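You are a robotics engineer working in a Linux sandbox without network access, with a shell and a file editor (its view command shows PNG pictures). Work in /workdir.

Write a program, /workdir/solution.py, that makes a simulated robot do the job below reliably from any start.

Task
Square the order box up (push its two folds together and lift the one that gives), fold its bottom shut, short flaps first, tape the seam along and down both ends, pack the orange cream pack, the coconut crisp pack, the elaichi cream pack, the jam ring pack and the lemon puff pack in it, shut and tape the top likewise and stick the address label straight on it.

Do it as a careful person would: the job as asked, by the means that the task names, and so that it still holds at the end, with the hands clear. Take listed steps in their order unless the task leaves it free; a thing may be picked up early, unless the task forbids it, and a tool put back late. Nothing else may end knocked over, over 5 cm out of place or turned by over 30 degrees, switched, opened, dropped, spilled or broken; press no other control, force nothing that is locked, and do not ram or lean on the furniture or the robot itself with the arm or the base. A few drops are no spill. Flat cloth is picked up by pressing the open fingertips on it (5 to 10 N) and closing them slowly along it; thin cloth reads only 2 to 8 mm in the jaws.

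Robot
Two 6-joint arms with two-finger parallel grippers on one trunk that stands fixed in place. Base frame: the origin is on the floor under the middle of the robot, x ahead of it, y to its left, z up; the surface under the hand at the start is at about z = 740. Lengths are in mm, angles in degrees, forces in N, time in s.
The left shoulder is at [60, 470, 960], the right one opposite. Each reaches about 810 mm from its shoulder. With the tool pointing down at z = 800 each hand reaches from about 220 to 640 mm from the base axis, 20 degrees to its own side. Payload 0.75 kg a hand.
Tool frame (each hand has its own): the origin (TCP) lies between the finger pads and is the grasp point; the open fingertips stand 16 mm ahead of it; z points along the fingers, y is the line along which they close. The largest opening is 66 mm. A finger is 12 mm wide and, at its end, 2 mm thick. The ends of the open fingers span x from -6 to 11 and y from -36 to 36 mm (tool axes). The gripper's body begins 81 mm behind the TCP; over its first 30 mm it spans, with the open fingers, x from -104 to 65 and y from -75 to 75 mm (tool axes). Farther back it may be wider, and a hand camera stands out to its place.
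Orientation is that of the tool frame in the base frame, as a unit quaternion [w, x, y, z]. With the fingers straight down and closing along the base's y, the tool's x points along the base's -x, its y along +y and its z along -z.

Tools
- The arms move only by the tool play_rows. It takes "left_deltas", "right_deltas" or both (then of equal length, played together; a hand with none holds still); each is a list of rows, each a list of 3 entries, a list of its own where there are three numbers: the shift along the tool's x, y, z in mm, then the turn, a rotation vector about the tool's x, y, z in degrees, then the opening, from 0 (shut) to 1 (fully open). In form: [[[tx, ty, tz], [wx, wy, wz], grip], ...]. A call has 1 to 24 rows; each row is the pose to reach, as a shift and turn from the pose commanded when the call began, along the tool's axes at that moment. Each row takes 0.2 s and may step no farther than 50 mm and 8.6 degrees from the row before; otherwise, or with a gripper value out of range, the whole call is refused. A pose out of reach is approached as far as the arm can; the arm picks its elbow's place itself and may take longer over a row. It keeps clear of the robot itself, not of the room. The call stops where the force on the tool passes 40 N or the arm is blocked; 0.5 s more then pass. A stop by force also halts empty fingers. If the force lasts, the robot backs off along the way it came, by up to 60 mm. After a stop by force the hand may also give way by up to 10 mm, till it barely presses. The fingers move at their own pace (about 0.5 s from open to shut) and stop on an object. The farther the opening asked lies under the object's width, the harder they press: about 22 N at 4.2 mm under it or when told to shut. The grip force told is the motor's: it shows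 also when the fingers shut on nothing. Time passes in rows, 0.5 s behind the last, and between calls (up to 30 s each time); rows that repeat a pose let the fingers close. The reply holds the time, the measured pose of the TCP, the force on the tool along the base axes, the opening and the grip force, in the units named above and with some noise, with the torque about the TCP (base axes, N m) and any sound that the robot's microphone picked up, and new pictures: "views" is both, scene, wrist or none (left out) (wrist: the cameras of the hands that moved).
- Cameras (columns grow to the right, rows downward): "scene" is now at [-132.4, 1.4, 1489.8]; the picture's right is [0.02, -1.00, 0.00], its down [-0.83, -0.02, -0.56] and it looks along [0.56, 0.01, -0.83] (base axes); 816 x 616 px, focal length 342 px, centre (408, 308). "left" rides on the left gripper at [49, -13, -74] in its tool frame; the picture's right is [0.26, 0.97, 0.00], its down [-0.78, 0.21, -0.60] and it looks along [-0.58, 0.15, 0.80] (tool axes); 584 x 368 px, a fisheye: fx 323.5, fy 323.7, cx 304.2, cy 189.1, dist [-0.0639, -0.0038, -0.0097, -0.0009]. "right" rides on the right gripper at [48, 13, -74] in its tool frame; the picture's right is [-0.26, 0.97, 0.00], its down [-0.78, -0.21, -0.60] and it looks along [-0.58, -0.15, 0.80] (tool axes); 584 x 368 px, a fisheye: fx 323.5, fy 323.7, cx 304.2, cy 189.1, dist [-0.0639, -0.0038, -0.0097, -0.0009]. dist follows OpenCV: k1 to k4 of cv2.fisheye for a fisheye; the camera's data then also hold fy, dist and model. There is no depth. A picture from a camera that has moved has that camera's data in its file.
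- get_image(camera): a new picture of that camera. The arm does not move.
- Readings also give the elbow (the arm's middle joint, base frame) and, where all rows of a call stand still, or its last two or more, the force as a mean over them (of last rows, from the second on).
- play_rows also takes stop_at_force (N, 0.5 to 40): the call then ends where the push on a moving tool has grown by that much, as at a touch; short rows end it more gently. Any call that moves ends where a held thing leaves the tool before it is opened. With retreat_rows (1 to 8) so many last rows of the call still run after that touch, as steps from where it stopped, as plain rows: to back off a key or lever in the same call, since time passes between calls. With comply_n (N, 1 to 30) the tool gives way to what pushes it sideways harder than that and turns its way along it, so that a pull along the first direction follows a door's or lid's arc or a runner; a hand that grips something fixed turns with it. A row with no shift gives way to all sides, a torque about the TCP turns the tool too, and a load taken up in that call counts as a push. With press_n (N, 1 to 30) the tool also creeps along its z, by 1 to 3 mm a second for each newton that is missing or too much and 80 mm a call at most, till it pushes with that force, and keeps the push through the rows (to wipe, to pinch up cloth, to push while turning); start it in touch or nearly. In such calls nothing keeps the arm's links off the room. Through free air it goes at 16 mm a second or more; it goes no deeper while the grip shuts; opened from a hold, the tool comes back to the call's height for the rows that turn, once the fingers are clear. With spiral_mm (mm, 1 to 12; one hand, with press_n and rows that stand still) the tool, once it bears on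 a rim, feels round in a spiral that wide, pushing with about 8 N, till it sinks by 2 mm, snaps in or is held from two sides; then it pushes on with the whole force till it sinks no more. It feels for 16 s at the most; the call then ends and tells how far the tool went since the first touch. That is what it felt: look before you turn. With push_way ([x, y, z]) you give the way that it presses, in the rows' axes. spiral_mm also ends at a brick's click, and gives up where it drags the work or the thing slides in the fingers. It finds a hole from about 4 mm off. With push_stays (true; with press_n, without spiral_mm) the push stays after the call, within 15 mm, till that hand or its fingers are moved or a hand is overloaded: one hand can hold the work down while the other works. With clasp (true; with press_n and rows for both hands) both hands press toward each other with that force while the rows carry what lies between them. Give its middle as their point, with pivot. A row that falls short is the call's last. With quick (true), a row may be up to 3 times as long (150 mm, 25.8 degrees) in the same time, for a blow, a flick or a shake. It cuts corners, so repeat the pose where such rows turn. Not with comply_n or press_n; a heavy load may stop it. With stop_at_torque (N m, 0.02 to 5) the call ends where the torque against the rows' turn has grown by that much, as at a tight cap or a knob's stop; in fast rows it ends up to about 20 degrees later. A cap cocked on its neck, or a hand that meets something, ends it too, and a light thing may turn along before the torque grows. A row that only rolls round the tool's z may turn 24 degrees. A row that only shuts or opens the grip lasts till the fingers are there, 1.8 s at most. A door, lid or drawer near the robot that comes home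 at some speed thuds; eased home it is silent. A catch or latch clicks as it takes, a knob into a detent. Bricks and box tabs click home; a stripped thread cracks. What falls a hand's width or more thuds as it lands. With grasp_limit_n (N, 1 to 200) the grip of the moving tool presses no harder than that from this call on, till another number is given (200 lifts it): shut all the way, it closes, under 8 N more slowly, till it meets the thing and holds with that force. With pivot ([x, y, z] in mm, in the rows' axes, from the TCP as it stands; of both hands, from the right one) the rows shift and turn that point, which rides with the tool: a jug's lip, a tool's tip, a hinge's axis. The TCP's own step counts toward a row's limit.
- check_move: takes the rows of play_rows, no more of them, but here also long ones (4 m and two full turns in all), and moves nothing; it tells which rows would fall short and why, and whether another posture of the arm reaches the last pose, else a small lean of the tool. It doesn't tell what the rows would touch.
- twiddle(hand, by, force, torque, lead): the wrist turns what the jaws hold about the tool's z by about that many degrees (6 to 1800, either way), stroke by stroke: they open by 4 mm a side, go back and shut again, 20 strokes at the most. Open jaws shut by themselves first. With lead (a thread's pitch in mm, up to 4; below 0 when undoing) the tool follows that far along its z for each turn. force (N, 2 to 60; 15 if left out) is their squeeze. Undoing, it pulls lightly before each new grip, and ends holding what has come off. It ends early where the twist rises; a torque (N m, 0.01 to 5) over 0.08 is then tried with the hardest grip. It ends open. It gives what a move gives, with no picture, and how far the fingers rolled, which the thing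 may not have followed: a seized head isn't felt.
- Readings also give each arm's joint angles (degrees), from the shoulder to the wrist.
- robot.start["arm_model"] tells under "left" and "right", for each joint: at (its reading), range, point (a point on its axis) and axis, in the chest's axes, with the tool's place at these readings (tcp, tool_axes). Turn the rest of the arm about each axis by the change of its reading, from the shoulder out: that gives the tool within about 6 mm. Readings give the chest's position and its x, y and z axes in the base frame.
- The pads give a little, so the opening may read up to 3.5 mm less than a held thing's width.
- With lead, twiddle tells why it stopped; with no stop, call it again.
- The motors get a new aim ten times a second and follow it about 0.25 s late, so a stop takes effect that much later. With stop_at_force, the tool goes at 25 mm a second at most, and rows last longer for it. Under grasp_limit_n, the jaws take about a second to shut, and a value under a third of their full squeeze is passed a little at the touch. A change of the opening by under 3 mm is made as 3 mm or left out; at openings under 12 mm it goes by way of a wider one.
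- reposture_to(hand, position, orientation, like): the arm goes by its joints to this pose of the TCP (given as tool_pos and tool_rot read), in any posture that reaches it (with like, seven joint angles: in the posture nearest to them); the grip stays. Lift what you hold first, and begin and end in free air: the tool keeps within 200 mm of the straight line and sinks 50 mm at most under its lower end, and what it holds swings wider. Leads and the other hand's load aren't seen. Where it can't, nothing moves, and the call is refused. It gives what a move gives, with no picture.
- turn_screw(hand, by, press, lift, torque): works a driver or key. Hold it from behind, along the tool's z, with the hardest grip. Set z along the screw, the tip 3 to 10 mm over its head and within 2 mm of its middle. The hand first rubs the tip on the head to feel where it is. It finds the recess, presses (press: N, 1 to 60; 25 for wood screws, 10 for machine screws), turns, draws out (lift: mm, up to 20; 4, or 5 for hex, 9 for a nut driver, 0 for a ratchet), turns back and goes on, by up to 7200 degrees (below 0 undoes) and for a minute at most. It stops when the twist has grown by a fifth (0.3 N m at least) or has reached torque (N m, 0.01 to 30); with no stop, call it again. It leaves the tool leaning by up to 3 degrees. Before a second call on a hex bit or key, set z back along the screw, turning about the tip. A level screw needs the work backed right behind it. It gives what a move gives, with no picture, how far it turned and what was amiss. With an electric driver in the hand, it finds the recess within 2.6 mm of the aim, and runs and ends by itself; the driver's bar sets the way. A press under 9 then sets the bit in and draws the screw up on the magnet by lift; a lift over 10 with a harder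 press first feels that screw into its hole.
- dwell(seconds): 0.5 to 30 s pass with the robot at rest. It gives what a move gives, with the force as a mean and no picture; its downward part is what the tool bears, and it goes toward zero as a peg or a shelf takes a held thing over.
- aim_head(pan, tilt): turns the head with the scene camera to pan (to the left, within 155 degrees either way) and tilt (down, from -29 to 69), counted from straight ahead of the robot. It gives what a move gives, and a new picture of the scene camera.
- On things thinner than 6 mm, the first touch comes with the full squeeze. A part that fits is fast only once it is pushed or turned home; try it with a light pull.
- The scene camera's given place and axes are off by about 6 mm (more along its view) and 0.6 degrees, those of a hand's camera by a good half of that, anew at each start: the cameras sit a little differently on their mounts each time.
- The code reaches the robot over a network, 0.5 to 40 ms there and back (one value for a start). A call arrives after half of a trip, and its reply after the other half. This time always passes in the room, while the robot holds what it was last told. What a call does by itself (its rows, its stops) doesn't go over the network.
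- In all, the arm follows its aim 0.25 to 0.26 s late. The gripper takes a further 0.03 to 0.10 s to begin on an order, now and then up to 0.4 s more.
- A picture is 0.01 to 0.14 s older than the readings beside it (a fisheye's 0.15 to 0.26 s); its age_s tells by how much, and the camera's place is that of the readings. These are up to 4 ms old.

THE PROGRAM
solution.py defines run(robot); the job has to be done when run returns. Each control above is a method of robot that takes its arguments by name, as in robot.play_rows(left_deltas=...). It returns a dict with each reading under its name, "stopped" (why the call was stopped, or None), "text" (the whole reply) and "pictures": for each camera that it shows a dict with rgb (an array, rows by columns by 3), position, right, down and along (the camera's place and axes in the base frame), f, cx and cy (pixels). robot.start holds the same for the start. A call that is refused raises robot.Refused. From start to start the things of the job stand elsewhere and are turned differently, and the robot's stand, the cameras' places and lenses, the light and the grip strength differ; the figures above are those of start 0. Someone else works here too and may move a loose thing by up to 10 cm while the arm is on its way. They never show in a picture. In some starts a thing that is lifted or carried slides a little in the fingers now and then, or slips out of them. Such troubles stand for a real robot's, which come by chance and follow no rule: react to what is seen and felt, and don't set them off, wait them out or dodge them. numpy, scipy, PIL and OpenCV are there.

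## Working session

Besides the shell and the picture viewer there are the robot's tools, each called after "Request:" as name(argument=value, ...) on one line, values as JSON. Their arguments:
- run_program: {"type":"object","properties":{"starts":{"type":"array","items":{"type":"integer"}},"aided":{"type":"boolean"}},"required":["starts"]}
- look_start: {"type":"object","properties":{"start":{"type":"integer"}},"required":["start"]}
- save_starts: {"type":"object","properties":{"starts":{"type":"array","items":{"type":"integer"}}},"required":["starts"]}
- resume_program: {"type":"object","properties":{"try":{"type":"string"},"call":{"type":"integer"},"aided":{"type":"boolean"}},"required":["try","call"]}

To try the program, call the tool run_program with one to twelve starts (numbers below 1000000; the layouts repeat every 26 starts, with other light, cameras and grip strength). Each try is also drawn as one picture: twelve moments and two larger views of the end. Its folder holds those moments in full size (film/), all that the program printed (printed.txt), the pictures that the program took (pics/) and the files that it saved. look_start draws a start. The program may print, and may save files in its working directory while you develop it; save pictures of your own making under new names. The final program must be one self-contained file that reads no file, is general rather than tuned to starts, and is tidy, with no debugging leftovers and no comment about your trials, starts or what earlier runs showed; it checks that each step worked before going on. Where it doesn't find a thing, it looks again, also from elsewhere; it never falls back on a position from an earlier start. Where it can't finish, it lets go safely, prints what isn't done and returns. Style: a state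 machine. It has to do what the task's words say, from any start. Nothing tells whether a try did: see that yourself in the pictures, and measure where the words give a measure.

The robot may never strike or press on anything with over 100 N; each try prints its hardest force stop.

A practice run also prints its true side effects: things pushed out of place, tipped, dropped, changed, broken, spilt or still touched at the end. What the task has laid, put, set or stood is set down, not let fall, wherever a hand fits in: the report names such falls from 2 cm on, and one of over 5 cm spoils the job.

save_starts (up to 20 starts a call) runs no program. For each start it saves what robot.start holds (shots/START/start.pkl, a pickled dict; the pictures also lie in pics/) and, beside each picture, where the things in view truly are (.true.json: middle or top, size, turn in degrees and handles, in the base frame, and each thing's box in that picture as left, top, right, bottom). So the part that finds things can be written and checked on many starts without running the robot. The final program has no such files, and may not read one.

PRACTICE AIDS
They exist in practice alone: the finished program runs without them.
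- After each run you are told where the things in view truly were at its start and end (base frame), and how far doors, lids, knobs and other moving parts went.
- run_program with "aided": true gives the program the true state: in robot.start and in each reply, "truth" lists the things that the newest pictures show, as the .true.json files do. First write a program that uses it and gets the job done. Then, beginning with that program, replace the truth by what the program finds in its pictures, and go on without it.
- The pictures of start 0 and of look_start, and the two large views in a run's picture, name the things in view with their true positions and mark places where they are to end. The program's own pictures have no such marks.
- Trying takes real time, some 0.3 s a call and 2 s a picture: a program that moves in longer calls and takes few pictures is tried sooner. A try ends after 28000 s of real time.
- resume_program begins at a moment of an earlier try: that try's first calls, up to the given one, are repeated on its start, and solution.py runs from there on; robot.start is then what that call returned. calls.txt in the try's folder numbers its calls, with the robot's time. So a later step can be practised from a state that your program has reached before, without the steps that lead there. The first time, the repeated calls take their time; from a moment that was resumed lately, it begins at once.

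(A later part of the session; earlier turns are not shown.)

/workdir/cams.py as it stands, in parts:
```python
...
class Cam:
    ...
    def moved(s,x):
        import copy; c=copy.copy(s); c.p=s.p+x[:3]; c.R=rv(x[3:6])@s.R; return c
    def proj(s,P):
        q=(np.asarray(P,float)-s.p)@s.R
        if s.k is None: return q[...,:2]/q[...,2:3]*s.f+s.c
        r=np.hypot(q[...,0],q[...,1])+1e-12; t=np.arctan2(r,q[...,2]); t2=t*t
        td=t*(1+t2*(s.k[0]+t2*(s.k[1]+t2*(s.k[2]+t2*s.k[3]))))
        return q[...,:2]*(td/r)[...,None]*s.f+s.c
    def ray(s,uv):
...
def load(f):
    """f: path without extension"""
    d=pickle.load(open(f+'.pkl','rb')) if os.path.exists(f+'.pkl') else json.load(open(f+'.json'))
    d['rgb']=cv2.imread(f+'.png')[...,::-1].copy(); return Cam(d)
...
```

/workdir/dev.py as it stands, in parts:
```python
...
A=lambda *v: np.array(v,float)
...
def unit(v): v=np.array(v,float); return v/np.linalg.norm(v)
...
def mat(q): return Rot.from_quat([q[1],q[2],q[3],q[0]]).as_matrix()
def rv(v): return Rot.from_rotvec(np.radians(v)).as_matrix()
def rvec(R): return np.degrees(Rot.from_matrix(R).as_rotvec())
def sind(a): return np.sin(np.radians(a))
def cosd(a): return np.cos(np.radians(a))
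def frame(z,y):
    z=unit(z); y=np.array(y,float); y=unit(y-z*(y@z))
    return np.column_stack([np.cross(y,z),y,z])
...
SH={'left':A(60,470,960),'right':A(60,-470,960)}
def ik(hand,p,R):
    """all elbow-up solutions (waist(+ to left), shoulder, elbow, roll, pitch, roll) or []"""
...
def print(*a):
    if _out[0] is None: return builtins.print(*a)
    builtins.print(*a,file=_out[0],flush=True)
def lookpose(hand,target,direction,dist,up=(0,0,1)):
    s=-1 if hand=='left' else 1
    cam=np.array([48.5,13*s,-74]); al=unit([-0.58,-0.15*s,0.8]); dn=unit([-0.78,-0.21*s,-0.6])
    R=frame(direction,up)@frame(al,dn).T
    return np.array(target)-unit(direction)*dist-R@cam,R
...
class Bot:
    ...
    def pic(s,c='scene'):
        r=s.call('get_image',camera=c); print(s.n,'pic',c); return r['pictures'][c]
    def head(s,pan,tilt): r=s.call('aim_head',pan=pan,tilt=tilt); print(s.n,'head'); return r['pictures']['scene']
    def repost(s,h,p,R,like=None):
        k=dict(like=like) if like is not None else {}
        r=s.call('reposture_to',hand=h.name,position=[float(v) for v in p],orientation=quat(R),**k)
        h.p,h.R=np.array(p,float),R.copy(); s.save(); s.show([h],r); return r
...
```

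```bash
cd /workdir; cat solution.py; cat cams.py; cat last.sh; cat tools_m.py; ls runs
```

```text
import sys; sys.path.insert(0,'/workdir')
from dev import *
def run(robot):
    b=Bot(robot); L,R=b.L,b.R
    t=b.truth['order box']; c=np.array(t['centre']); c[2]=740; ex,ey,_=rv([0,0,t['yaw']+90]).T
    b.head(0,52)
    RL=frame(-Z*cosd(20)-ey*sind(20),-ex); RR=frame(-Z*cosd(30)+ey*sind(30),ex)
    pl=c+ey*142+Z*4; pr=c-ey*322+Z*4
    b.move((L,[tipat(pl+Z*100,RL)+(0.8,)]),(R,[tipat(pr+Z*100,RR)+(0.8,)]))
    b.move((L,[tipat(pl+Z*20,RL)]),(R,[tipat(pr+Z*20,RR)]))
    for h in(L,R): b.by(h,-Z*40,step=3,stop_at_force=6)
    b.move((L,[(L.p-ey*14,)]),(R,[(R.p+ey*14,)]),step=4); angles(b)
    b.move((L,[(L.p-ey*6,)]),(R,[(R.p+ey*6,)]),step=4,views='both'); angles(b)
    r0=R.p.copy(); l0=L.p.copy()
    def arc(th): return r0+174*(ey*(1-cosd(th))+Z*sind(th))+ey*8*min(1,th/5)
    for a0,a1 in((0,5),(5,10),(10,30),(30,60)):
        b.move((R,[(arc(th),) for th in np.arange(a0+2.5,a1+.1,2.5)]),views='scene'); angles(b)
    for a0,a1 in((60,90),(90,60),(60,105),(105,60),(60,120),(120,60)):
        b.move((R,[(arc(th),) for th in np.linspace(a0,a1,12)[1:]]),hold=2); angles(b)
    b.pic(); angles(b)
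import numpy as np, json, pickle
from scipy.optimize import least_squares
from dev import *
class Cam:
    def __init__(s,d):
        s.p=np.array(d['position'],float); R=np.column_stack([d['right'],d['down'],d['along']]).astype(float)
        u,_,vt=np.linalg.svd(R); s.R=u@vt
        s.f=np.array([d['f'],d.get('fy',d['f'])]); s.c=np.array([d['cx'],d['cy']],float); s.k=None if d.get('dist') is None else np.array(d['dist'])
        s.rgb=d.get('rgb')
    def moved(s,x):
        import copy; c=copy.copy(s); c.p=s.p+x[:3]; c.R=rv(x[3:6])@s.R; return c
    def proj(s,P):
        q=(np.asarray(P,float)-s.p)@s.R
        if s.k is None: return q[...,:2]/q[...,2:3]*s.f+s.c
        r=np.hypot(q[...,0],q[...,1])+1e-12; t=np.arctan2(r,q[...,2]); t2=t*t
        td=t*(1+t2*(s.k[0]+t2*(s.k[1]+t2*(s.k[2]+t2*s.k[3]))))
        return q[...,:2]*(td/r)[...,None]*s.f+s.c
    def ray(s,uv):
        m=(np.asarray(uv,float)-s.c)/s.f
        if s.k is None: q=np.concatenate([m,np.ones_like(m[...,:1])],-1)
        else:
            td=np.linalg.norm(m,axis=-1)+1e-12; t=td.copy()
            for _ in range(12):
                t2=t*t; t=td/(1+t2*(s.k[0]+t2*(s.k[1]+t2*(s.k[2]+t2*s.k[3]))))
            q=np.concatenate([m*(np.sin(t)/td)[...,None],np.cos(t)[...,None]],-1)
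        d=q@s.R.T; return d/np.linalg.norm(d,axis=-1,keepdims=True)
    def onz(s,uv,z):
        d=s.ray(uv); return s.p+d*((z-s.p[2])/d[...,2])[...,None]
def corners(t):
    a=np.array([[i,j,k] for i in(-.5,.5) for j in(-.5,.5) for k in(-.5,.5)])*t['size']
    return a@rv([0,0,t['yaw']]).T+t['centre']
def fit_boxes(cam,things,shape,verbose=False):
    T=[t for t in things if 'box' in t and 'size' in t and 'centre' in t and t.get('tilt',0)==0 and ('pack' in t['name'] or t['name'] in('address label','label feeder'))]
    if not T: return None
    B=np.array([t['box'] for t in T],float); C=np.array([corners(t) for t in T])
    ok=(B>2)&(B<np.array([shape[1],shape[0]]*2)-2); ok&=ok.all(1)[:,None]
    def res(x):
        u=cam.moved(x).proj(C); r=(np.concatenate([u.min(1),u.max(1)],1)-B)[ok]
        return np.concatenate([r,x[:3]/20,x[3:]/10])
    o=least_squares(res,np.zeros(6),loss='soft_l1')
    if verbose: print(o.fun[:-6].reshape(-1,4))
    return o.x,np.sqrt(np.mean(o.fun[:-6]**2)) if ok.any() else -1,ok.sum()
import cv2
def load(f):
    """f: path without extension"""
    d=pickle.load(open(f+'.pkl','rb')) if os.path.exists(f+'.pkl') else json.load(open(f+'.json'))
    d['rgb']=cv2.imread(f+'.png')[...,::-1].copy(); return Cam(d)
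def ortho(cam,o,ex,ey,xr,yr,s=2.0,grid=20):
    """image with columns along ex, rows along ey"""
    xs=np.arange(xr[0],xr[1],1/s); ys=np.arange(yr[0],yr[1],1/s)
    P=np.array(o)+xs[None,:,None]*np.array(ex)+ys[:,None,None]*np.array(ey)
    u=cam.proj(P).astype(np.float32); im=cv2.remap(cam.rgb,u[...,0],u[...,1],cv2.INTER_CUBIC)
    if grid:
        for x in range(int(np.ceil(xr[0]/grid))*grid,int(xr[1]),grid):
            for y in range(int(np.ceil(yr[0]/grid))*grid,int(yr[1]),grid):
                cv2.circle(im,(int((x-xr[0])*s),int((y-yr[0])*s)),1,(0,255,255),-1)
            if x%(2*grid)==0: cv2.putText(im,str(x),(int((x-xr[0])*s)-8,10),0,0.35,(0,255,255),1)
        for y in range(int(np.ceil(yr[0]/grid))*grid,int(yr[1]),grid):
            if y%(2*grid)==0: cv2.putText(im,str(y),(0,int((y-yr[0])*s)+4),0,0.35,(0,255,255),1)
    return im
def save(f,im): cv2.imwrite(f,np.ascontiguousarray(im[...,::-1]))
#!/bin/bash
# prints printed.txt of the newest run and montages its pictures: last.sh [cols scale glob]
D=$(ls -d /workdir/runs/* | tail -1); ln -sfn $D /workdir/last; echo $D; cut -c1-${W:-260} $D/printed.txt $D/out.txt | tail -${N:-80}
#!/usr/bin/env python3
"""montage: tools_m.py out cols scale file[:x0,y0,x1,y1][@r] ..."""
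import sys,cv2,numpy as np,os
out,cols,sc=sys.argv[1],int(sys.argv[2]),float(sys.argv[3])
ims=[]
for a in sys.argv[4:]:
    rot=a.endswith('@r'); a=a.replace('@r','')
    crop=None
    if ':' in a: a,c=a.split(':'); crop=[int(v) for v in c.split(',')]
    im=cv2.imread(a)
    if im is None: print('missing',a); continue
    if crop: im=im[crop[1]:crop[3],crop[0]:crop[2]]
    if rot: im=im[::-1,::-1]
    im=cv2.resize(im,None,fx=sc,fy=sc,interpolation=cv2.INTER_CUBIC if sc>1 else cv2.INTER_AREA)
    g=float(os.environ.get('G',1))
    if g!=1: im=(255*(im/255.)**(1/g)).astype(np.uint8)
    cv2.putText(im,os.path.basename(a)[:-4],(3,14),0,0.5,(0,255,255),1)
    ims.append(im)
h=max(i.shape[0] for i in ims); w=max(i.shape[1] for i in ims)
rows=(len(ims)+cols-1)//cols
M=np.zeros((rows*h,cols*w,3),np.uint8)
for k,i in enumerate(ims): M[k//cols*h:k//cols*h+i.shape[0],k%cols*w:k%cols*w+i.shape[1]]=i
cv2.imwrite(out,M); print(M.shape)
002_start1
003_start5
004_start5
005_start5
006_start5
007_start5
008_start5
009_start5
010_start0
010_start1
010_start10
010_start11
010_start12
010_start2
010_start3
010_start4
010_start6
010_start7
010_start8
010_start9
011_start1
012_start1
```

View /workdir/start0/pics/000_scene.png

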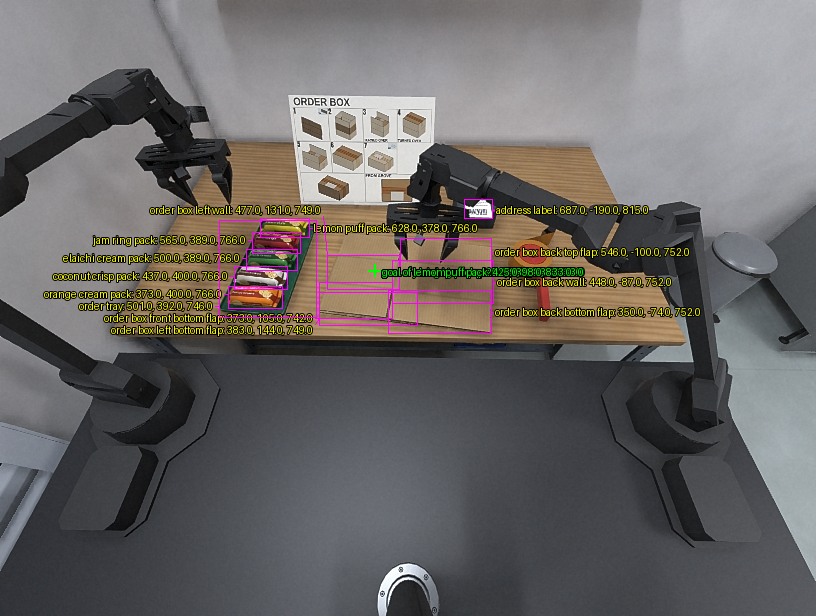

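```bash
cd /workdir; cut -c1-260 runs/012_start1/out.txt; ls runs/012_start1 runs/012_start1/p; cat shots/1/pics/000_scene.true.json 2>/dev/null | head -c 6000; ls shots/1 shots/1/*
```

```text
1 head
2 t4.5 L m[408.  251.5 863.7] e[2.4 0.8 4.7] er[ 0.2 -0.8 -0.5] F[ 0.3 -0.1  1.2] o53.0 q[ 24  15 113  24  44 103] | R m[ 454.4 -222.9  857.2] e[-1.1  1.3 -0.7] er[0.3 0.2 0.6] F[ 1.9  1.4 -0.9] o53.0 q[20 26 99 38 54 81]  
3 t5.7 L m[409.1 250.1 783.5] e[ 3.5 -0.6  4.5] er[-0.1 -0.6 -0.4] F[-0.1 -0.3  1.6] o53.0 q[ 24  26 115  33  33  92] | R m[ 456.1 -221.4  784.8] e[0.6 2.8 6.9] er[ 1.  -0.3  0.2] F[0.4 0.5 1.5] o53.0 q[ 20  35 100  45  45  71]  
4 t8.8 L m[409.3 250.2 753.1] e[0. 0. 0.] er[0. 0. 0.] F[ 1.3 -1.   1.3] o53.2 q[ 24  30 115  38  29  87] stopped in row 13 (left hand): the force on the tool changed by as much as was asked; the commanded pose now lies on the row's line, as far along as the t
5 t11.3 R m[ 455.8 -221.6  766.2] e[0. 0. 0.] er[0. 0. 0.] F[-1.3  0.2  1.8] o53.0 q[ 20  38 100  46  44  69] stopped in row 10 (right hand): the force on the tool changed by as much as was asked; the commanded pose now lies on the row's line, as far along as 
6 t12.6 L m[410.3 239.4 755.5] e[-0.5  3.1  2.4] er[ 0.  -0.2  0. ] F[-1.4  1.6  1.5] o53.0 q[ 25  31 114  37  29  90] | R m[ 452.7 -208.6  767.8] e[-1.6 -0.9  1.6] er[0.1 0.2 0.2] F[-2.6 -0.8  0.6] o53.0 q[ 22  38 100  46  43  70]  
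   ANG bbf=0.0 btf=0.0 bw=178.0 lbf=0.0 ltf=0.0 lw=2.0 | box [420.0, 96.0, 742.0] -83.0 0
7 t13.6 L m[410.5 233.5 754.5] e[-0.9  3.2  1.4] er[ 0.  -0.2  0. ] F[-1.7  1.3  0.2] o53.0 q[ 26  31 113  36  29  91] | R m[ 452.4 -202.8  768.2] e[-1.3 -1.1  2. ] er[0.1 0.4 0.2] F[-2.2 -1.   1.3] o53.0 q[22 38 99 46 43 71]  
   ANG bbf=0.0 btf=0.0 bw=178.0 lbf=0.0 ltf=0.0 lw=2.0 | box [420.0, 90.0, 742.0] -83.0 0
8 t14.6 R m[ 447.7 -196.8  770.1] e[ -5.1  -3.7 -11.3] er[-0.6  1.2 -0.1] F[-0.5  1.4 -2.8] o53.0 q[23 38 99 45 44 74]  
   ANG bbf=0.0 btf=0.0 bw=178.0 lbf=0.0 ltf=0.0 lw=2.0 | box [420.0, 90.0, 742.0] -83.0 0
9 t15.5 R m[ 448.3 -194.4  785.7] e[ -4.3  -3.3 -10.7] er[-0.7  1.3 -0.1] F[-0.2  0.3 -2.8] o53.0 q[24 36 99 44 45 76]  
   ANG bbf=0.0 btf=0.0 bw=178.0 lbf=0.0 ltf=0.0 lw=2.0 | box [420.0, 90.0, 742.0] -83.0 0
10 t17.7 R m[ 446.8 -173.   841.8] e[ -3.6  -2.4 -11.4] er[-0.8  1.3 -0.1] F[ 0.   0.4 -2.2] o53.0 q[26 30 96 38 50 86]  
   ANG bbf=0.0 btf=0.0 bw=178.0 ftf=0.0 lbf=0.0 ltf=0.0 lw=2.0 | box [420.0, 90.0, 742.0] -83.0 0
11 t20.7 R m[ 442.1 -109.5  907.1] e[-1.7 -2.3 -9.8] er[-0.8  0.9 -0.1] F[-0.5  0.  -2.4] o53.0 q[ 34  28  84  32  57 102]  
   ANG bbf=0.0 bw=178.0 fbf=0.0 ftf=0.0 lbf=0.0 ltf=0.0 lw=2.0 | box [420.0, 90.0, 742.0] -83.0 0
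12 t23.8 R m[435.  -22.9 939.5] e[ 0.3 -2.2 -0.7] er[-0.4 -0.1 -0. ] F[-3.6 -2.9 -1. ] o53.0 q[ 42  35  66  28  62 116]  
   ANG btf=0.0 bw=178.0 fbf=0.0 ftf=0.0 lbf=0.0 ltf=0.0 lw=2.0 | box [420.0, 89.0, 742.0] -83.0 0
13 t27.0 R m[ 443.7 -107.5  907.1] e[-0.1 -0.3 -9.8] er[-1.   0.9  0.3] F[ 5.   2.7 -0.7] o53.0 q[ 34  29  83  32  58 102]  
   ANG btf=0.0 bw=178.0 fbf=0.0 ftf=0.0 lbf=0.0 ltf=0.0 lw=2.0 | box [420.0, 89.0, 742.0] -83.0 0
14 t30.1 R m[431.2  22.7 933. ] e[ 1.2 -1.4 -1.3] er[-0.5 -0.  -0. ] F[-3.9 -4.8 -0.9] o53.0 q[ 46  43  54  25  65 122]  
   ANG btf=0.0 bw=178.0 fbf=0.0 ftf=0.0 lbf=0.0 ltf=0.0 lw=2.0 | box [420.0, 89.0, 742.0] -83.0 0
15 t33.3 R m[ 443.8 -107.5  907.7] e[ 0.  -0.3 -9.2] er[-1.   0.8  0.2] F[ 4.1  3.4 -0.4] o53.0 q[ 34  29  83  32  58 102]  
   ANG btf=0.0 bw=178.0 fbf=0.0 ftf=0.0 lbf=0.0 ltf=0.0 lw=2.0 | box [420.0, 89.0, 742.0] -83.0 0
16 t36.4 R m[426.7  64.4 916.1] e[ 1.1 -1.4 -0.8] er[-0.5 -0.2  0.1] F[-4.8 -6.1 -1. ] o53.0 q[ 49  52  39  23  68 128]  
   ANG btf=0.0 bw=178.0 fbf=0.0 ftf=0.0 lbf=0.0 ltf=0.0 lw=2.0 | box [420.0, 89.0, 742.0] -83.0 0
17 t39.5 R m[ 444.3 -107.7  907. ] e[ 0.5 -0.5 -9.9] er[-1.   0.8  0.2] F[4.1 2.9 0.1] o53.0 q[ 34  29  83  32  58 102]  
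   ANG btf=0.0 bw=178.0 fbf=0.0 ftf=0.0 lbf=0.0 ltf=0.0 lw=2.0 | box [420.0, 89.0, 742.0] -83.0 0
18 pic scene
   ANG btf=0.0 bw=178.0 fbf=0.0 ftf=0.0 lbf=0.0 ltf=0.0 lw=2.0 | box [420.0, 89.0, 742.0] -83.0 0
runs/012_start1:
calls.txt
film
film.png
log.pkl
out.txt
p
pics
printed.txt
solution.py

runs/012_start1/p:
000_left.pkl
000_left.png
000_right.pkl
000_right.png
000_scene.pkl
000_scene.png
001_scene.pkl
001_scene.png
007_left.pkl
007_left.png
007_right.pkl
007_right.png
007_scene.pkl
007_scene.png
008_scene.pkl
008_scene.png
009_scene.pkl
009_scene.png
010_scene.pkl
010_scene.png
011_scene.pkl
011_scene.png
018_scene.pkl
018_scene.png
{"time_s": 0.0, "things": [{"name": "order box", "centre": [421.0, 104.0, 742.0], "size": [260.0, 106.0, 4.0], "yaw": -84.0, "tilt": 0, "foot_top_z": [740.0, 743.0]}, {"name": "orange cream pack", "centre": [313.0, 355.0, 766.0], "size": [135.0, 47.0, 44.0], "yaw": -84.0, "tilt": 0, "foot_top_z": [744.0, 788.0], "box": [213, 300, 274, 326]}, {"name": "order box inside", "top": [374.0, 99.0, 833.0], "size": [248.0, 168.0], "yaw": -84.0}, {"name": "coconut crisp pack", "centre": [376.0, 367.0, 766.0], "size": [135.0, 47.0, 44.0], "yaw": -87.0, "tilt": 0, "foot_top_z": [744.0, 788.0], "box": [213, 278, 274, 302]}, {"name": "elaichi cream pack", "centre": [440.0, 367.0, 766.0], "size": [135.0, 47.0, 44.0], "yaw": -83.0, "tilt": 0, "foot_top_z": [744.0, 788.0], "box": [221, 256, 279, 280]}, {"name": "jam ring pack", "centre": [503.0, 379.0, 766.0], "size": [135.0, 47.0, 44.0], "yaw": -86.0, "tilt": 0, "foot_top_z": [744.0, 788.0], "box": [223, 237, 277, 260]}, {"name": "lemon puff pack", "centre": [568.0, 379.0, 766.0], "size": [135.0, 47.0, 44.0], "yaw": -84.0, "tilt": 0, "foot_top_z": [744.0, 788.0], "box": [227, 219, 281, 240]}, {"name":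 "address label", "centre": [637.0, -190.0, 815.0], "size": [76.0, 114.0, 0.0], "yaw": -90.0, "tilt": 0, "foot_top_z": [814.0, 816.0], "box": [456, 181, 489, 211]}, {"name": "order box back bottom flap", "centre": [340.0, -85.0, 752.0], "handles": [[307.0, -130.0, 752.0]], "moves": "turns", "axis": [0.1, -1.0, 0.0], "pivot": [385.0, -80.0, 752.0], "now": 0.0, "shut_open": [90.0, 0.0], "box": [382, 283, 495, 326]}, {"name": "order box back wall", "centre": [438.0, -75.0, 752.0], "moves": "turns", "axis": [-1.0, -0.1, 0.0], "pivot": [451.0, -204.0, 750.0], "now": 178.0, "shut_open": [90.0, 0.0], "box": [377, 250, 488, 294]}, {"name": "order box front bottom flap", "centre": [322.0, 94.0, 742.0], "handles": [[281.0, 133.0, 742.0]], "moves": "turns", "axis": [-0.1, 1.0, 0.0], "pivot": [368.0, 99.0, 742.0], "now": 0.0, "shut_open": [90.0, 0.0], "box": [305, 295, 417, 336]}, {"name": "order box left bottom flap", "centre": [322.0, 135.0, 749.0], "handles": [[288.0, 102.0, 750.0]], "moves": "turns", "axis": [0.1, -0.99, 0.03], "pivot": [368.0, 139.0, 749.0], "now": 0.0, "shut_open": [90.0, 0.0], "box": [304, 292, 382, 334]}, {"name": "order box left wall", "centre": [417.0, 144.0, 749.0], "moves": "turns", "axis": [-1.0, -0.1, 0.0], "pivot": [426.0, 54.0, 750.0], "now": 2.0, "shut_open": [90.0, 0.0], "box": [304, 259, 380, 300]}, {"name": "order tray", "centre": [440.0, 370.0, 746.0], "size": [170.0, 335.0, 13.0], "yaw": -85.0, "tilt": 0, "foot_top_z": [740.0, 753.0], "box": [204, 221, 290, 336]}, {"name": "order box back top flap", "centre": [537.0, -65.0, 752.0], "handles": [[574.0, -62.0, 752.0]], "moves": "turns", "axis": [-0.1, 1.0, 0.0], "pivot": [491.0, -70.0, 752.0], "now": 0.0, "shut_open": [90.0, 0.0], "box": [376, 225, 477, 258]}, {"name": "order box front top flap",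 "centre": [519.0, 114.0, 742.0], "handles": [[556.0, 117.0, 742.0]], "moves": "turns", "axis": [0.1, -1.0, 0.0], "pivot": [474.0, 109.0, 742.0], "now": 0.0, "shut_open": [90.0, 0.0], "box": [374, 235, 378, 259]}]}shots/1/start.pkl

shots/1:
pics
start.pkl

shots/1/pics:
000_left.json
000_left.png
000_left.true.json
000_right.json
000_right.png
000_right.true.json
000_scene.json
000_scene.png
000_scene.true.json
```

```bash
cd /workdir; ./tools_m.py tmp/m.png 2 1.3 runs/012_start1/p/007_left.png@r runs/012_start1/p/007_right.png@r runs/012_start1/p/007_scene.png:130,130,714,498
```

```text
(956, 1518, 3)
```

View /workdir/tmp/m.png

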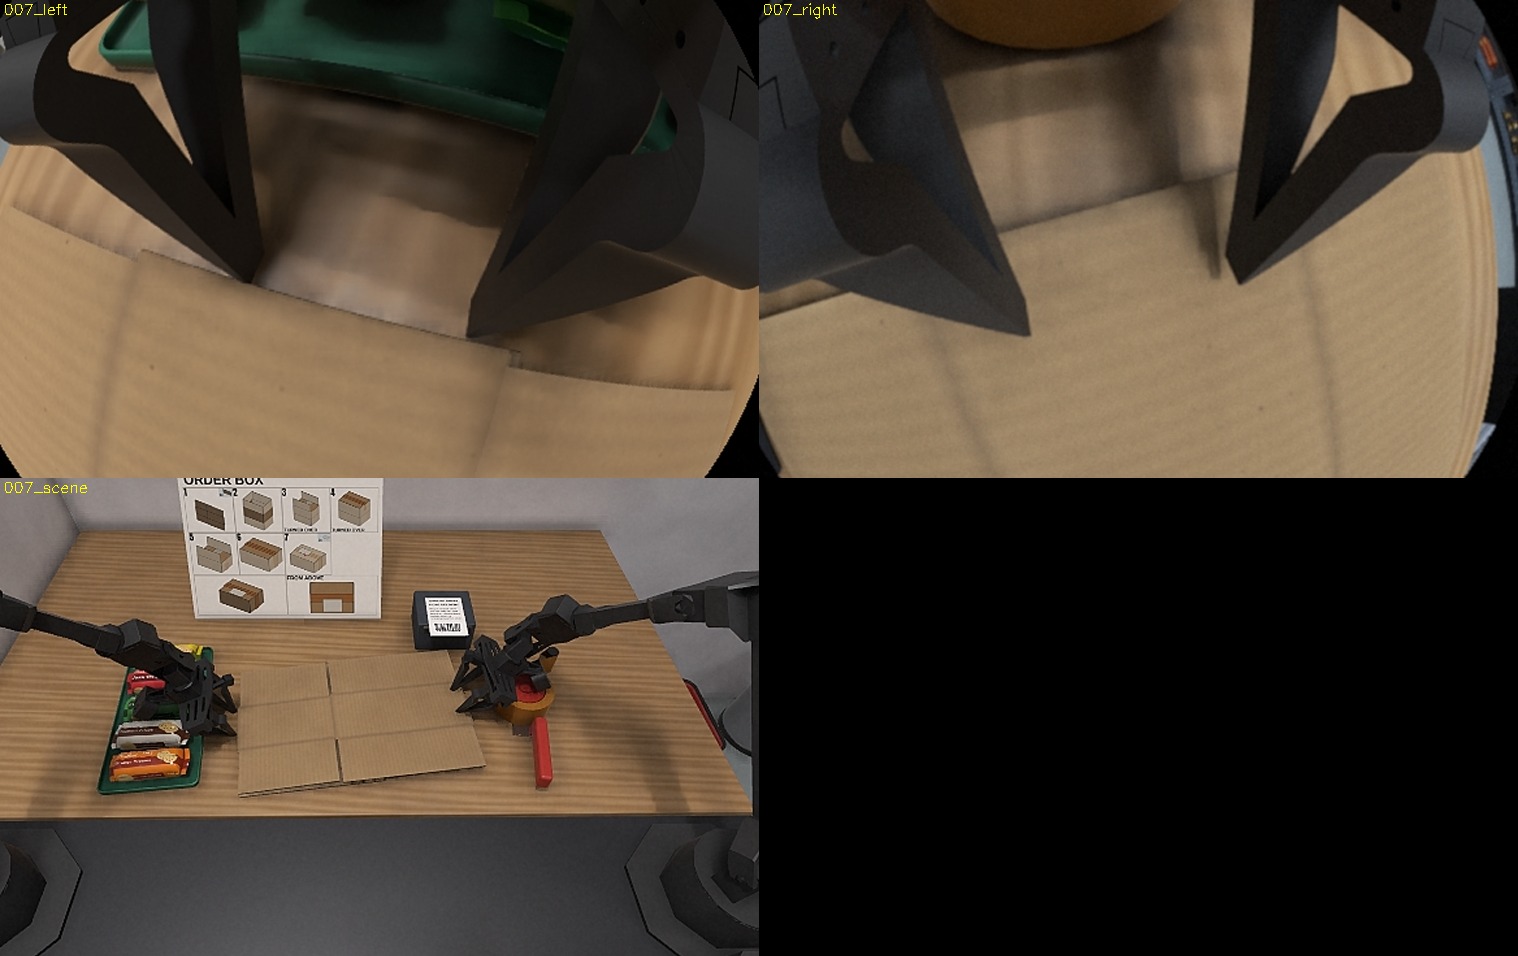

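```bash
cd /workdir; python3 - <<'E'
import pickle,json
s=pickle.load(open('shots/1/start.pkl','rb'))
for k,v in s.items():
    if k in('pictures','text'): continue
    print(k, json.dumps(v) if k!='truth' else '')
for c,d in s['pictures'].items(): print(c,{k:v for k,v in d.items() if k!='rgb'})
E
```

```text
stopped null
time 0.0
left_tool_pos [395.7, 388.7, 1034.0]
left_tool_rot [-0.007, 0.001, 1.0, 0.001]
left_wrist_force [-0.5, 0.5, 0.4]
left_ft_torque [-0.02, 0.01, -0.02]
left_opening 66.0
left_finger_force 0.1
left_joint angles [13.5, -1.9, 0.0, 97.2, 0.1, 85.5, 13.4]
left_elbow [107.9, 457.8, 1261.9]
right_tool_pos [352.6, -9.0, 987.9]
right_tool_rot [-0.005, -0.002, 1.0, -0.008]
right_wrist_force [0.8, 0.1, -0.9]
right_ft_torque [0.02, 0.0, 0.0]
right_opening 66.0
right_finger_force 0.1
right_joint angles [57.6, 45.6, 0.0, 32.7, 0.0, 102.8, 57.4]
right_elbow [197.2, -254.1, 1127.1]
chest position [-0.1, 0.0, 960.1]
chest axes [[1.0, 0.0, 0.0], [0.0, 1.0, 0.0], [0.0, 0.0, 1.0]]
head pan, tilt [-0.5, 57.4]
arm_model {"left": {"at": [13.52, -1.87, 0.0, 97.25, 0.1, 85.5, 13.4], "range": [[-175.0, 175.0], [-104.0, 70.0], [0.0, 0.0], [2.0, 178.0], [-175.0, 175.0], [-105.0, 126.0], [-175.0, 175.0]], "point": [[60.0, 470.0, -48.1], [60.0, 470.0, 0.0], [60.0, 470.0, 0.0], [108.3, 458.4, 301.8], [301.9, 411.8, 283.0], [398.7, 388.5, 273.7], [397.1, 388.7, 168.9]], "axis": [[0.0, 0.0, -1.0], [0.2338, 0.9723, 0.0], [0.0, 0.0, 0.0], [0.2338, 0.9723, 0.0], [-0.968, 0.2328, 0.0937], [0.2337, 0.9723, -0.0017], [0.0152, -0.0019, 0.9999]], "slides": [false, false, false, false, false, false, false], "tcp": [395.8, 388.9, 74.0], "tool_axes": [[-0.9999, 0.0012, 0.0144], [0.0012, 1.0, 0.0019], [-0.0144, 0.0019, -0.9999]]}, "right": {"at": [57.59, 45.63, 0.0, 32.74, 0.02, 102.75, 57.36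], "range": [[-175.0, 175.0], [-104.0, 70.0], [0.0, 0.0], [2.0, 178.0], [-175.0, 175.0], [-105.0, 126.0], [-175.0, 175.0]], "point": [[60.0, -470.0, -48.0], [60.0, -470.0, 0.0], [60.0, -470.0, 0.0], [197.3, -253.8, 167.2], [302.3, -88.4, 207.5], [354.8, -5.7, 227.7], [353.7, -7.5, 122.9]], "axis": [[0.0, 0.0, 1.0], [-0.8442, 0.536, 0.0], [0.0, 0.0, 0.0], [-0.8442, 0.536, 0.0], [0.525, 0.8269, 0.2015], [-0.8442, 0.536, 0.0003], [-0.0108, -0.0164, -0.9998]], "slides": [false, false, false, false, false, false, false], "tcp": [352.7, -9.0, 27.9], "tool_axes": [[-0.9999, -0.0031, 0.01], [-0.0033, 0.9999, -0.0164], [-0.01, -0.0164, -0.9998]]}}
scene {'position': array([-1.3430e+02, -7.0000e-01,  1.4877e+03]), 'right': array([-0.0094, -1.    ,  0.    ]), 'down': array([-0.8423,  0.0079, -0.5389]), 'along': array([ 0.5389, -0.0051, -0.8423]), 'f': 375.9, 'cx': 408.0, 'cy': 308.0, 'age_s': 0.031}
right {'position': array([ 305. ,    4.4, 1061.7]), 'right': array([ 0.2515,  0.9677, -0.0181]), 'down': array([ 0.7836, -0.1926,  0.5906]), 'along': array([ 0.568 , -0.1627, -0.8068]), 'f': 323.5, 'cx': 304.2, 'cy': 189.1, 'fy': 323.7, 'dist': array([-0.0639, -0.0038, -0.0097, -0.0009]), 'model': 'fisheye', 'age_s': 0.182}
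left {'position': array([ 347.9,  375.6, 1108.4]), 'right': array([-0.256 ,  0.9667,  0.0068]), 'down': array([0.7852, 0.2039, 0.5846]), 'along': array([ 0.5638,  0.155 , -0.8112]), 'f': 323.5, 'cx': 304.2, 'cy': 189.1, 'fy': 323.7, 'dist': array([-0.0639, -0.0038, -0.0097, -0.0009]), 'model': 'fisheye', 'age_s': 0.233}
```

```bash
cd /workdir; cat >> dev.py <<'E'
SG={'left':A(-1,1,1,-1,1,-1),'right':np.ones(6)}
LO=A(-175,-104,2,-175,-105,-175); HI=A(175,70,178,175,126,175)
def fk(hand,q,full=False):
    W=rv([0,0,q[0]]); S=SH[hand]; E=S+W@rv([0,q[1]+11.25,0])@A(0,0,305.9); F=W@rv([0,q[1]+q[2]-90,0]); P=E+300*F[:,0]
    F4=F@rv([q[3],0,0]); F5=F4@rv([0,q[4],0]); F6=F5@rv([q[5],0,0]); R=np.column_stack([-F6[:,2],F6[:,1],F6[:,0]]); p=P+200*R[:,2]
    if full: return p,R,np.array([S,S,E,P,P,P]),np.array([Z,W[:,1],W[:,1],F[:,0],F4[:,1],F5[:,0]])
    return p,R
def jac(hand,q,at=None):
    p,R,pts,ax=fk(hand,q,True); at=p if at is None else at
    return np.vstack([np.radians(np.cross(ax,at-pts)).T,ax.T])
def okq(q,m=5): return np.all(q>LO+m) and np.all(q<HI-m)
def like(hand,q): q=q*SG[hand]; return [float(v) for v in (q[0],q[1],0,*q[2:])]
E
cat > solution.py <<'E'
import sys; sys.path.insert(0,'/workdir')
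from dev import *
def run(robot):
    b=Bot(robot); L,R=b.L,b.R; rng=np.random.default_rng(1)
    b.head(0,52)
    park={'left':(A(250,520,1100),frame(-Z,Y)),'right':(A(250,-520,1100),frame(-Z,Y))}
    for h in(L,R): b.repost(h,*park[h.name])
    b.pic()
    T=[A(740,150,830),A(740,60,830),A(700,250,800),A(440,370,780),A(560,380,780),A(640,-190,815),A(640,-60,780)]
    for h in(L,R):
        n=0
        while n<45:
            t=T[rng.integers(len(T))]+rng.normal(0,25,3); az=rng.uniform(-90,90); el=rng.uniform(15,85)
            d=A(cosd(az)*cosd(el),sind(az)*cosd(el),-sind(el)); up=rv(d*rng.uniform(-100,100))@unit(Z-d*d[2])
            p,Rr=lookpose(h.name,t,d,rng.uniform(260,480),up)
            if p[2]<900 or p[2]>1150 or p[0]>580 or p[0]<280 or abs(p[1])>400 or (p-200*Rr[:,2])[2]<950: continue
            qs=[q for q in ik(h.name,p,Rr) if okq(q,10) and q[4]>15]
            if not qs: continue
            try: b.repost(h,p,Rr,like(h.name,qs[0]))
            except b.Refused: continue
            b.pic(h.name); n+=1
        b.repost(h,*park[h.name])
E
python3 - <<'E'
import sys; sys.path.insert(0,'/workdir')
from dev import *
s=pickle.load(open('/workdir/shots/1/start.pkl','rb'))
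for h in('left','right'):
    q=np.array(s[h+'_joint angles'])[[0,1,3,4,5,6]]*SG[h]; p,R=fk(h,q); print(p-s[h+'_tool_pos'],rvec(R@mat(s[h+'_tool_rot']).T),ik(h,p,R)[0]-q)
E
```

```text
[0.3 0.3 0.1] [-0. -0.  0.] [ 0.  0.  0.  0. -0.  0.]
[-0.   0.   0.2] [-0.  0. -0.] [ 0. -0.  0. -0. -0.  0.]
```

Request:
run_program(starts=[1], aided=true)

```text
start 1: the program ran to its end; ended at 211 s after 186 calls; force stops 0; side effects: none; picture: runs/013_start1/film.png
truly, at the start (base frame, mm): order box middle [421.0, 104.0, 742.0], turned -84.0 degrees; orange cream pack middle [313.0, 355.0, 766.0], turned -84.0 degrees; order box inside top [374.0, 99.0, 833.0], turned -84.0 degrees; coconut crisp pack middle [376.0, 367.0, 766.0], turned -87.0 degrees; elaichi cream pack middle [440.0, 367.0, 766.0], turned -83.0 degrees; jam ring pack middle [503.0, 379.0, 766.0], turned -86.0 degrees; lemon puff pack middle [568.0, 379.0, 766.0], turned -84.0 degrees; address label middle [637.0, -190.0, 815.0], turned -90.0 degrees; order box back bottom flap middle [340.0, -85.0, 752.0], turned to 0.0 degrees (shut 90.0, open 0.0); order box back wall middle [438.0, -75.0, 752.0], turned to 178.0 degrees (shut 90.0, open 0.0); order box front bottom flap middle [322.0, 94.0, 742.0], turned to 0.0 degrees (shut 90.0, open 0.0); order box left bottom flap middle [322.0, 135.0, 749.0], turned to 0.0 degrees (shut 90.0, open 0.0); order box left wall middle [417.0, 144.0, 749.0], turned to 2.0 degrees (shut 90.0, open 0.0); order tray middle [440.0, 370.0, 746.0], turned -85.0 degrees; order box back top flap middle [537.0, -65.0, 752.0], turned to 0.0 degrees (shut 90.0, open 0.0); order box front top flap middle [519.0, 114.0, 742.0], turned to 0.0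 degrees (shut 90.0, open 0.0)
truly, at the end (base frame, mm): orange cream pack middle [313.0, 355.0, 766.0], turned -84.0 degrees; order box inside top [374.0, 99.0, 833.0], turned -84.0 degrees; coconut crisp pack middle [376.0, 367.0, 766.0], turned -87.0 degrees; elaichi cream pack middle [440.0, 367.0, 766.0], turned -83.0 degrees; jam ring pack middle [503.0, 379.0, 766.0], turned -86.0 degrees; lemon puff pack middle [568.0, 379.0, 766.0], turned -84.0 degrees; address label middle [637.0, -190.0, 815.0], turned -90.0 degrees; order tray middle [440.0, 370.0, 746.0], turned -85.0 degrees; red tape gun middle [423.0, -327.0, 769.0], turned -9.0 degrees
truly, parts that move: order box back bottom flap turns from 90 (shut) to 0 (open) degrees: 0 at the start, 0 to 0 on the way, 0 at the end; order box back wall turns from 90 (shut) to 0 (open) degrees: 178 at the start, 178 to 178 on the way, 178 at the end; order box front bottom flap turns from 90 (shut) to 0 (open) degrees: 0 at the start, 0 to 0 on the way, 0 at the end; order box left bottom flap turns from 90 (shut) to 0 (open) degrees: 0 at the start, 0 to 0 on the way, 0 at the end; order box left wall turns from 90 (shut) to 0 (open) degrees: 2 at the start, 2 to 2 on the way, 2 at the end; order box back top flap turns from 90 (shut) to 0 (open) degrees: 0 at the start, 0 to 0 on the way, 0 at the end; order box front top flap turns from 90 (shut) to 0 (open) degrees: 0 at the start, 0 to 0 on the way, 0 at the end; order box left top flap turns from 90 (shut) to 0 (open) degrees: 0 at the start, 0 to 0 on the way, 0 at the end
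```

```bash
cd /workdir; N=12 ./last.sh; ./tools_m.py tmp/m.png 4 0.62 $(ls last/p/*_left.png | sed -n '2,9p') $(ls last/p/*_right.png | sed -n '2,9p')
```

```text
/workdir/runs/013_start1
175 pic right
176 t200.4 R m[ 572.  -315.2 1088.6] e[ -2.5   0.2 -10.7] er[-0.3  1.2 -0.3] F[-4.1  0.1 -1. ] o66.0 q[  18    7   87   -6   42 -150]  
177 pic right
178 t203.3 R m[475.7  29.8 935.6] e[ -2.3  -3.9 -12.3] er[-1.   0.8  0.2] F[-4.1 -4.8 -0.7] o66.0 q[46 40 62 20 43 18]  
179 pic right
180 t204.8 R m[ 485.1 -161.3  997.2] e[  0.1   1.2 -15.7] er[-1.2  1.5  0.2] F[ 3.9  2.5 -0.8] o66.0 q[34 13 91  7 44 67]  
181 pic right
182 t206.3 R m[ 349.1 -272.9 1054.3] e[ 2.1  0.6 -5. ] er[-0.5  0.7  0.1] F[2.2 0.7 0.5] o66.0 q[ 21 -24 126  35  44  23]  
183 pic right
184 t208.4 R m[474.9 -33.5 968.1] e[ -1.8  -2.8 -10.5] er[-1.2  0.7 -0.1] F[-4.4 -3.1 -1. ] o66.0 q[ 36  38  60  37  65 -12]  
185 pic right
186 t210.6 R m[ 253.1 -520.  1098. ] e[ 3.1  0.  -2. ] er[0.3 0.3 0.1] F[ 1.5 -1.3  1.4] o66.0 q[-15 -29 110   0 100 -15]  
(912, 1448, 3)
```

View /workdir/tmp/m.png

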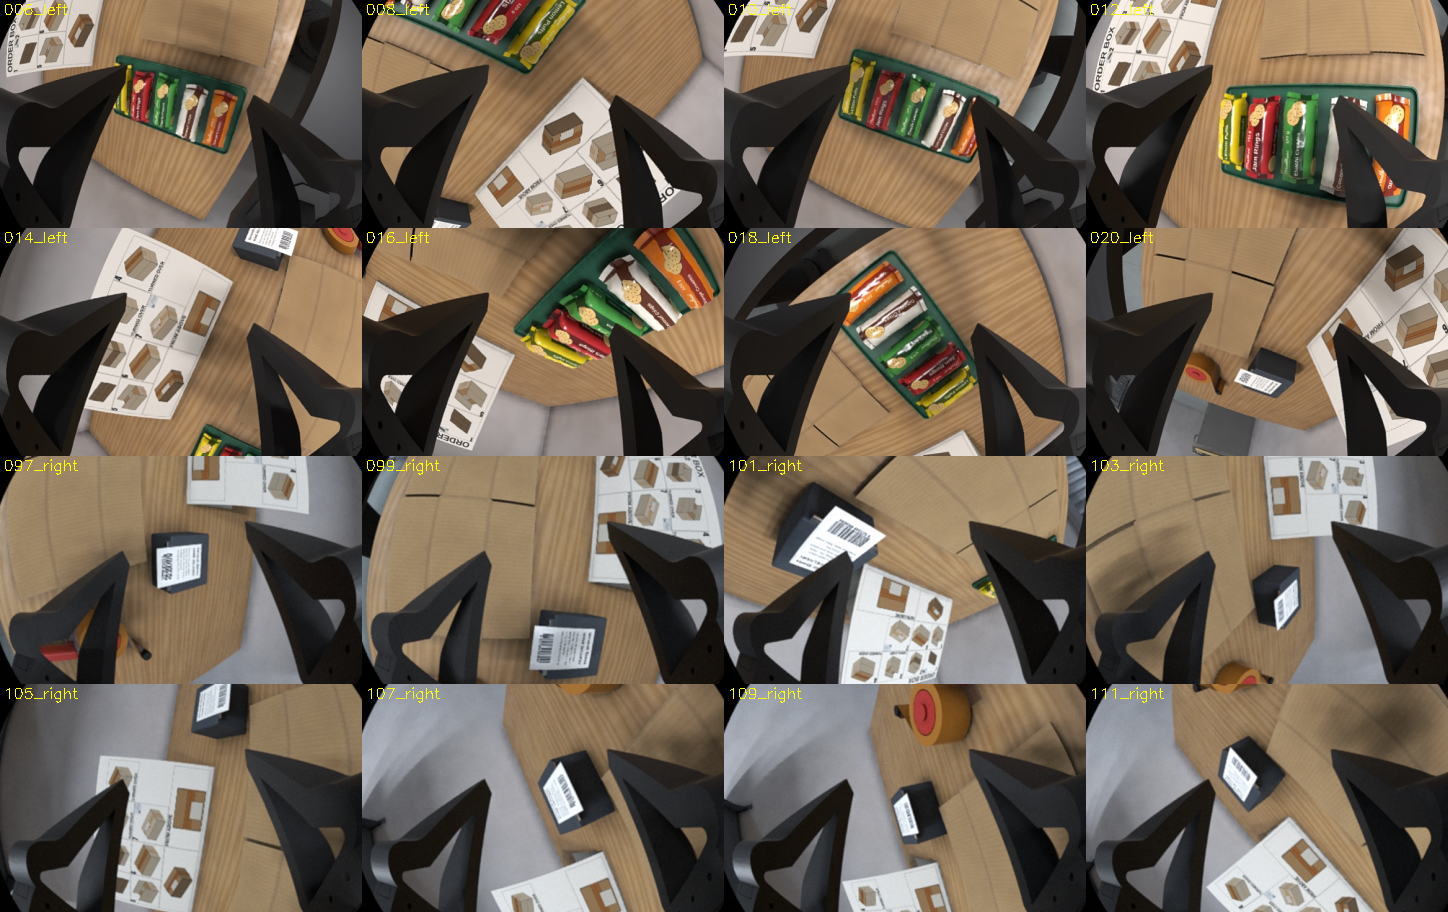

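```bash
cd /workdir; cat > sfm.py <<'E'
from cams import *
import glob, scipy.sparse as sp, scipy.sparse.linalg as spl
def loadrun(run):
    log={e['n']:e for e in pickle.load(open(f'/workdir/runs/{run}/log.pkl','rb'))}; C=[]
    for f in sorted(glob.glob(f'/workdir/runs/{run}/p/*.png')):
        n=int(os.path.basename(f)[:3]); name=f[:-4].split('_')[-1]
        if n==0 or (name=='scene' and n<3): continue
        c=load(f[:-4]); c.name=name; c.n=n; r=log[n]['r']
        if name!='scene':
            c.q=np.array(r[name+'_joint angles'])[[0,1,3,4,5,6]]*SG[name]; c.tp=np.array(r[name+'_tool_pos']); c.tR=mat(r[name+'_tool_rot'])
            r0=log[n-2]['r']; c.q0=np.array(r0[name+'_joint angles'])[[0,1,3,4,5,6]]*SG[name]
        C.append(c)
    return C,log
def feats(C):
    sift=cv2.SIFT_create(contrastThreshold=0.015)
    masks={}
    for nm in('left','right'):
        g=np.array([c.rgb.max(2) for c in C if c.name==nm])
        if len(g): masks[nm]=cv2.erode((np.percentile(g,70,0)>85).astype(np.uint8),np.ones((9,9),np.uint8))
    for c in C:
        g=cv2.cvtColor(c.rgb,cv2.COLOR_RGB2GRAY); kp,d=sift.detectAndCompute(g,masks.get(c.name))
        c.uv=np.array([k.pt for k in kp])-0.25; d=np.sqrt(d/d.sum(1,keepdims=True)); c.des=d.astype(np.float32); c.rays=c.ray(c.uv)
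    return masks
def match(a,b):
    S=a.des@b.des.T; j=S.argmax(1); s1=S.max(1); s2=np.partition(S,-2,1)[:,-2]
    ok=(S.argmax(0)[j]==np.arange(len(j)))&((2-2*s1)<0.7**2*(2-2*s2))
    return np.column_stack([np.nonzero(ok)[0],j[ok]])
def tri(P,D):
    M=np.eye(3)-D[:,:,None]*D[:,None,:]; return np.linalg.solve(M.sum(0)+1e-9*np.eye(3),np.einsum('nij,nj->i',M,P))
def tracks(C,gate):
    par={}
    def find(x):
        while par.setdefault(x,x)!=x: par[x]=par[par[x]]; x=par[x]
        return x
    for (i,j),m in PAIRS.items():
        a,b=C[i],C[j]; ra=a.ray(a.uv[m[:,0]]); rb=b.ray(b.uv[m[:,1]]); t=unit(b.p-a.p)
        n=np.cross(t,ra); n/=np.linalg.norm(n,axis=1,keepdims=True); e=np.degrees(np.abs((n*rb).sum(1)))
        m=m[e<gate]
        if len(m)<6: continue
        for u,v in m: par[find((i,u))]=find((j,v))
    T={}
    for k in list(par): T.setdefault(find(k),[]).append(k)
    obs=[];pts=[]
    for t in T.values():
        if len(t)<3 or len({i for i,_ in t})<len(t)*0.85: continue
        P=np.array([C[i].p for i,_ in t]); D=np.array([C[i].ray(C[i].uv[u]) for i,u in t]); x=tri(P,D)
        v=x-P; dist=np.linalg.norm(v,axis=1); e=np.degrees(np.arccos(np.clip((v*D).sum(1)/dist,-1,1)))
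        if np.median(e)>gate or not(700<x[2]<1100 and 100<x[0]<1100) or np.linalg.norm(D-D.mean(0),axis=1).max()<0.06: continue
        obs+=[(i,len(pts),*C[i].uv[u]) for (i,u),ee in zip(t,e) if ee<2*gate]; pts.append(x)
    return np.array(obs),np.array(pts)
def ba(C0,x,obs,pts,it=12,sp_=10,sr=3,fixed=None):
    ci=obs[:,0].astype(int); pi=obs[:,1].astype(int); nc=len(C0); pts=pts.copy(); x=x.copy()
    def res(x,pts):
        r=np.zeros((len(obs),2))
        for i,c in enumerate(C0):
            k=ci==i
            if k.any(): r[k]=c.moved(x[i]).proj(pts[pi[k]])-obs[k,2:]
        return r
    for t in range(it):
        r=res(x,pts); e=np.linalg.norm(r,axis=1); s=max(0.5,np.median(e)*1.5); w=1/np.sqrt(1+(e/s)**2)/0.4
        Jc=np.stack([(res(x+1e-3*np.eye(6)[k],pts)-r)/1e-3 for k in range(6)],2)*w[:,None,None]
        Jp=np.stack([(res(x,pts+1e-3*np.eye(3)[k])-r)/1e-3 for k in range(3)],2)*w[:,None,None]
        rows=np.arange(2*len(obs)).reshape(-1,2)
        J=sp.hstack([sp.csr_matrix((Jc.ravel(),(np.repeat(rows.ravel(),6),(6*ci[:,None,None]+np.arange(6)+0*rows[...,None]).ravel())),(2*len(obs),6*nc)),
                     sp.csr_matrix((Jp.ravel(),(np.repeat(rows.ravel(),3),(3*pi[:,None,None]+np.arange(3)+0*rows[...,None]).ravel())),(2*len(obs),3*len(pts)))]).tocsr()
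        pw=np.concatenate([np.tile([1/sp_**2]*3+[1/sr**2]*3,nc),np.full(3*len(pts),1e-5)])
        g=J.T@(r*w[:,None]).ravel()+pw*np.concatenate([x.ravel(),np.zeros(3*len(pts))])
        H=(J.T@J+sp.diags(pw)).tocsc(); d=-spl.spsolve(H,g); x+=d[:6*nc].reshape(-1,6); pts+=d[6*nc:].reshape(-1,3)
    print('ba',len(obs),len(pts),'median',np.median(e).round(2),'inl',(e<1.5).mean().round(2))
    return x,pts,e
if __name__=='__main__':
    run=sys.argv[1]; C0,log=loadrun(run); feats(C0); print([len(c.uv) for c in C0])
    PAIRS={(i,j):m for i in range(len(C0)) for j in range(i) for m in [match(C0[i],C0[j])] if len(m)>=6}
    x=np.zeros((len(C0),6))
    for gate in(5,1.5,0.5):
        obs,pts=tracks([c.moved(v) for c,v in zip(C0,x)],gate); x,pts,e=ba(C0,x,obs,pts)
    pickle.dump((x,obs,pts,e),open(f'/workdir/runs/{run}/sfm.pkl','wb'))
    for i,c in enumerate(C0):
        k=(obs[:,0]==i)&(e<1.5)
        if c.name=='scene': print('scene',k.sum(),x[i]); continue
        dq=np.linalg.solve(jac(c.name,c.q,c.p),x[i])
        if i%3==0: print(c.n,c.name[0],k.sum(),x[i],c.q.round(),dq)
E
time python3 sfm.py 013_start1
```

```text
Traceback (most recent call last):
  File "/workdir/sfm.py", line 72, in <module>
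    run=sys.argv[1]; C0,log=loadrun(run); feats(C0); print([len(c.uv) for c in C0])
                            ~~~~~~~^^^^^
  File "/workdir/sfm.py", line 10, in loadrun
    c.q=np.array(r[name+'_joint angles'])[[0,1,3,4,5,6]]*SG[name]; c.tp=np.array(r[name+'_tool_pos']); c.tR=mat(r[name+'_tool_rot'])
                 ~^^^^^^^^^^^^^^^^^^^^^^
KeyError: 'left_joint angles'

real	0m0.426s
user	0m0.502s
sys	0m0.048s
```

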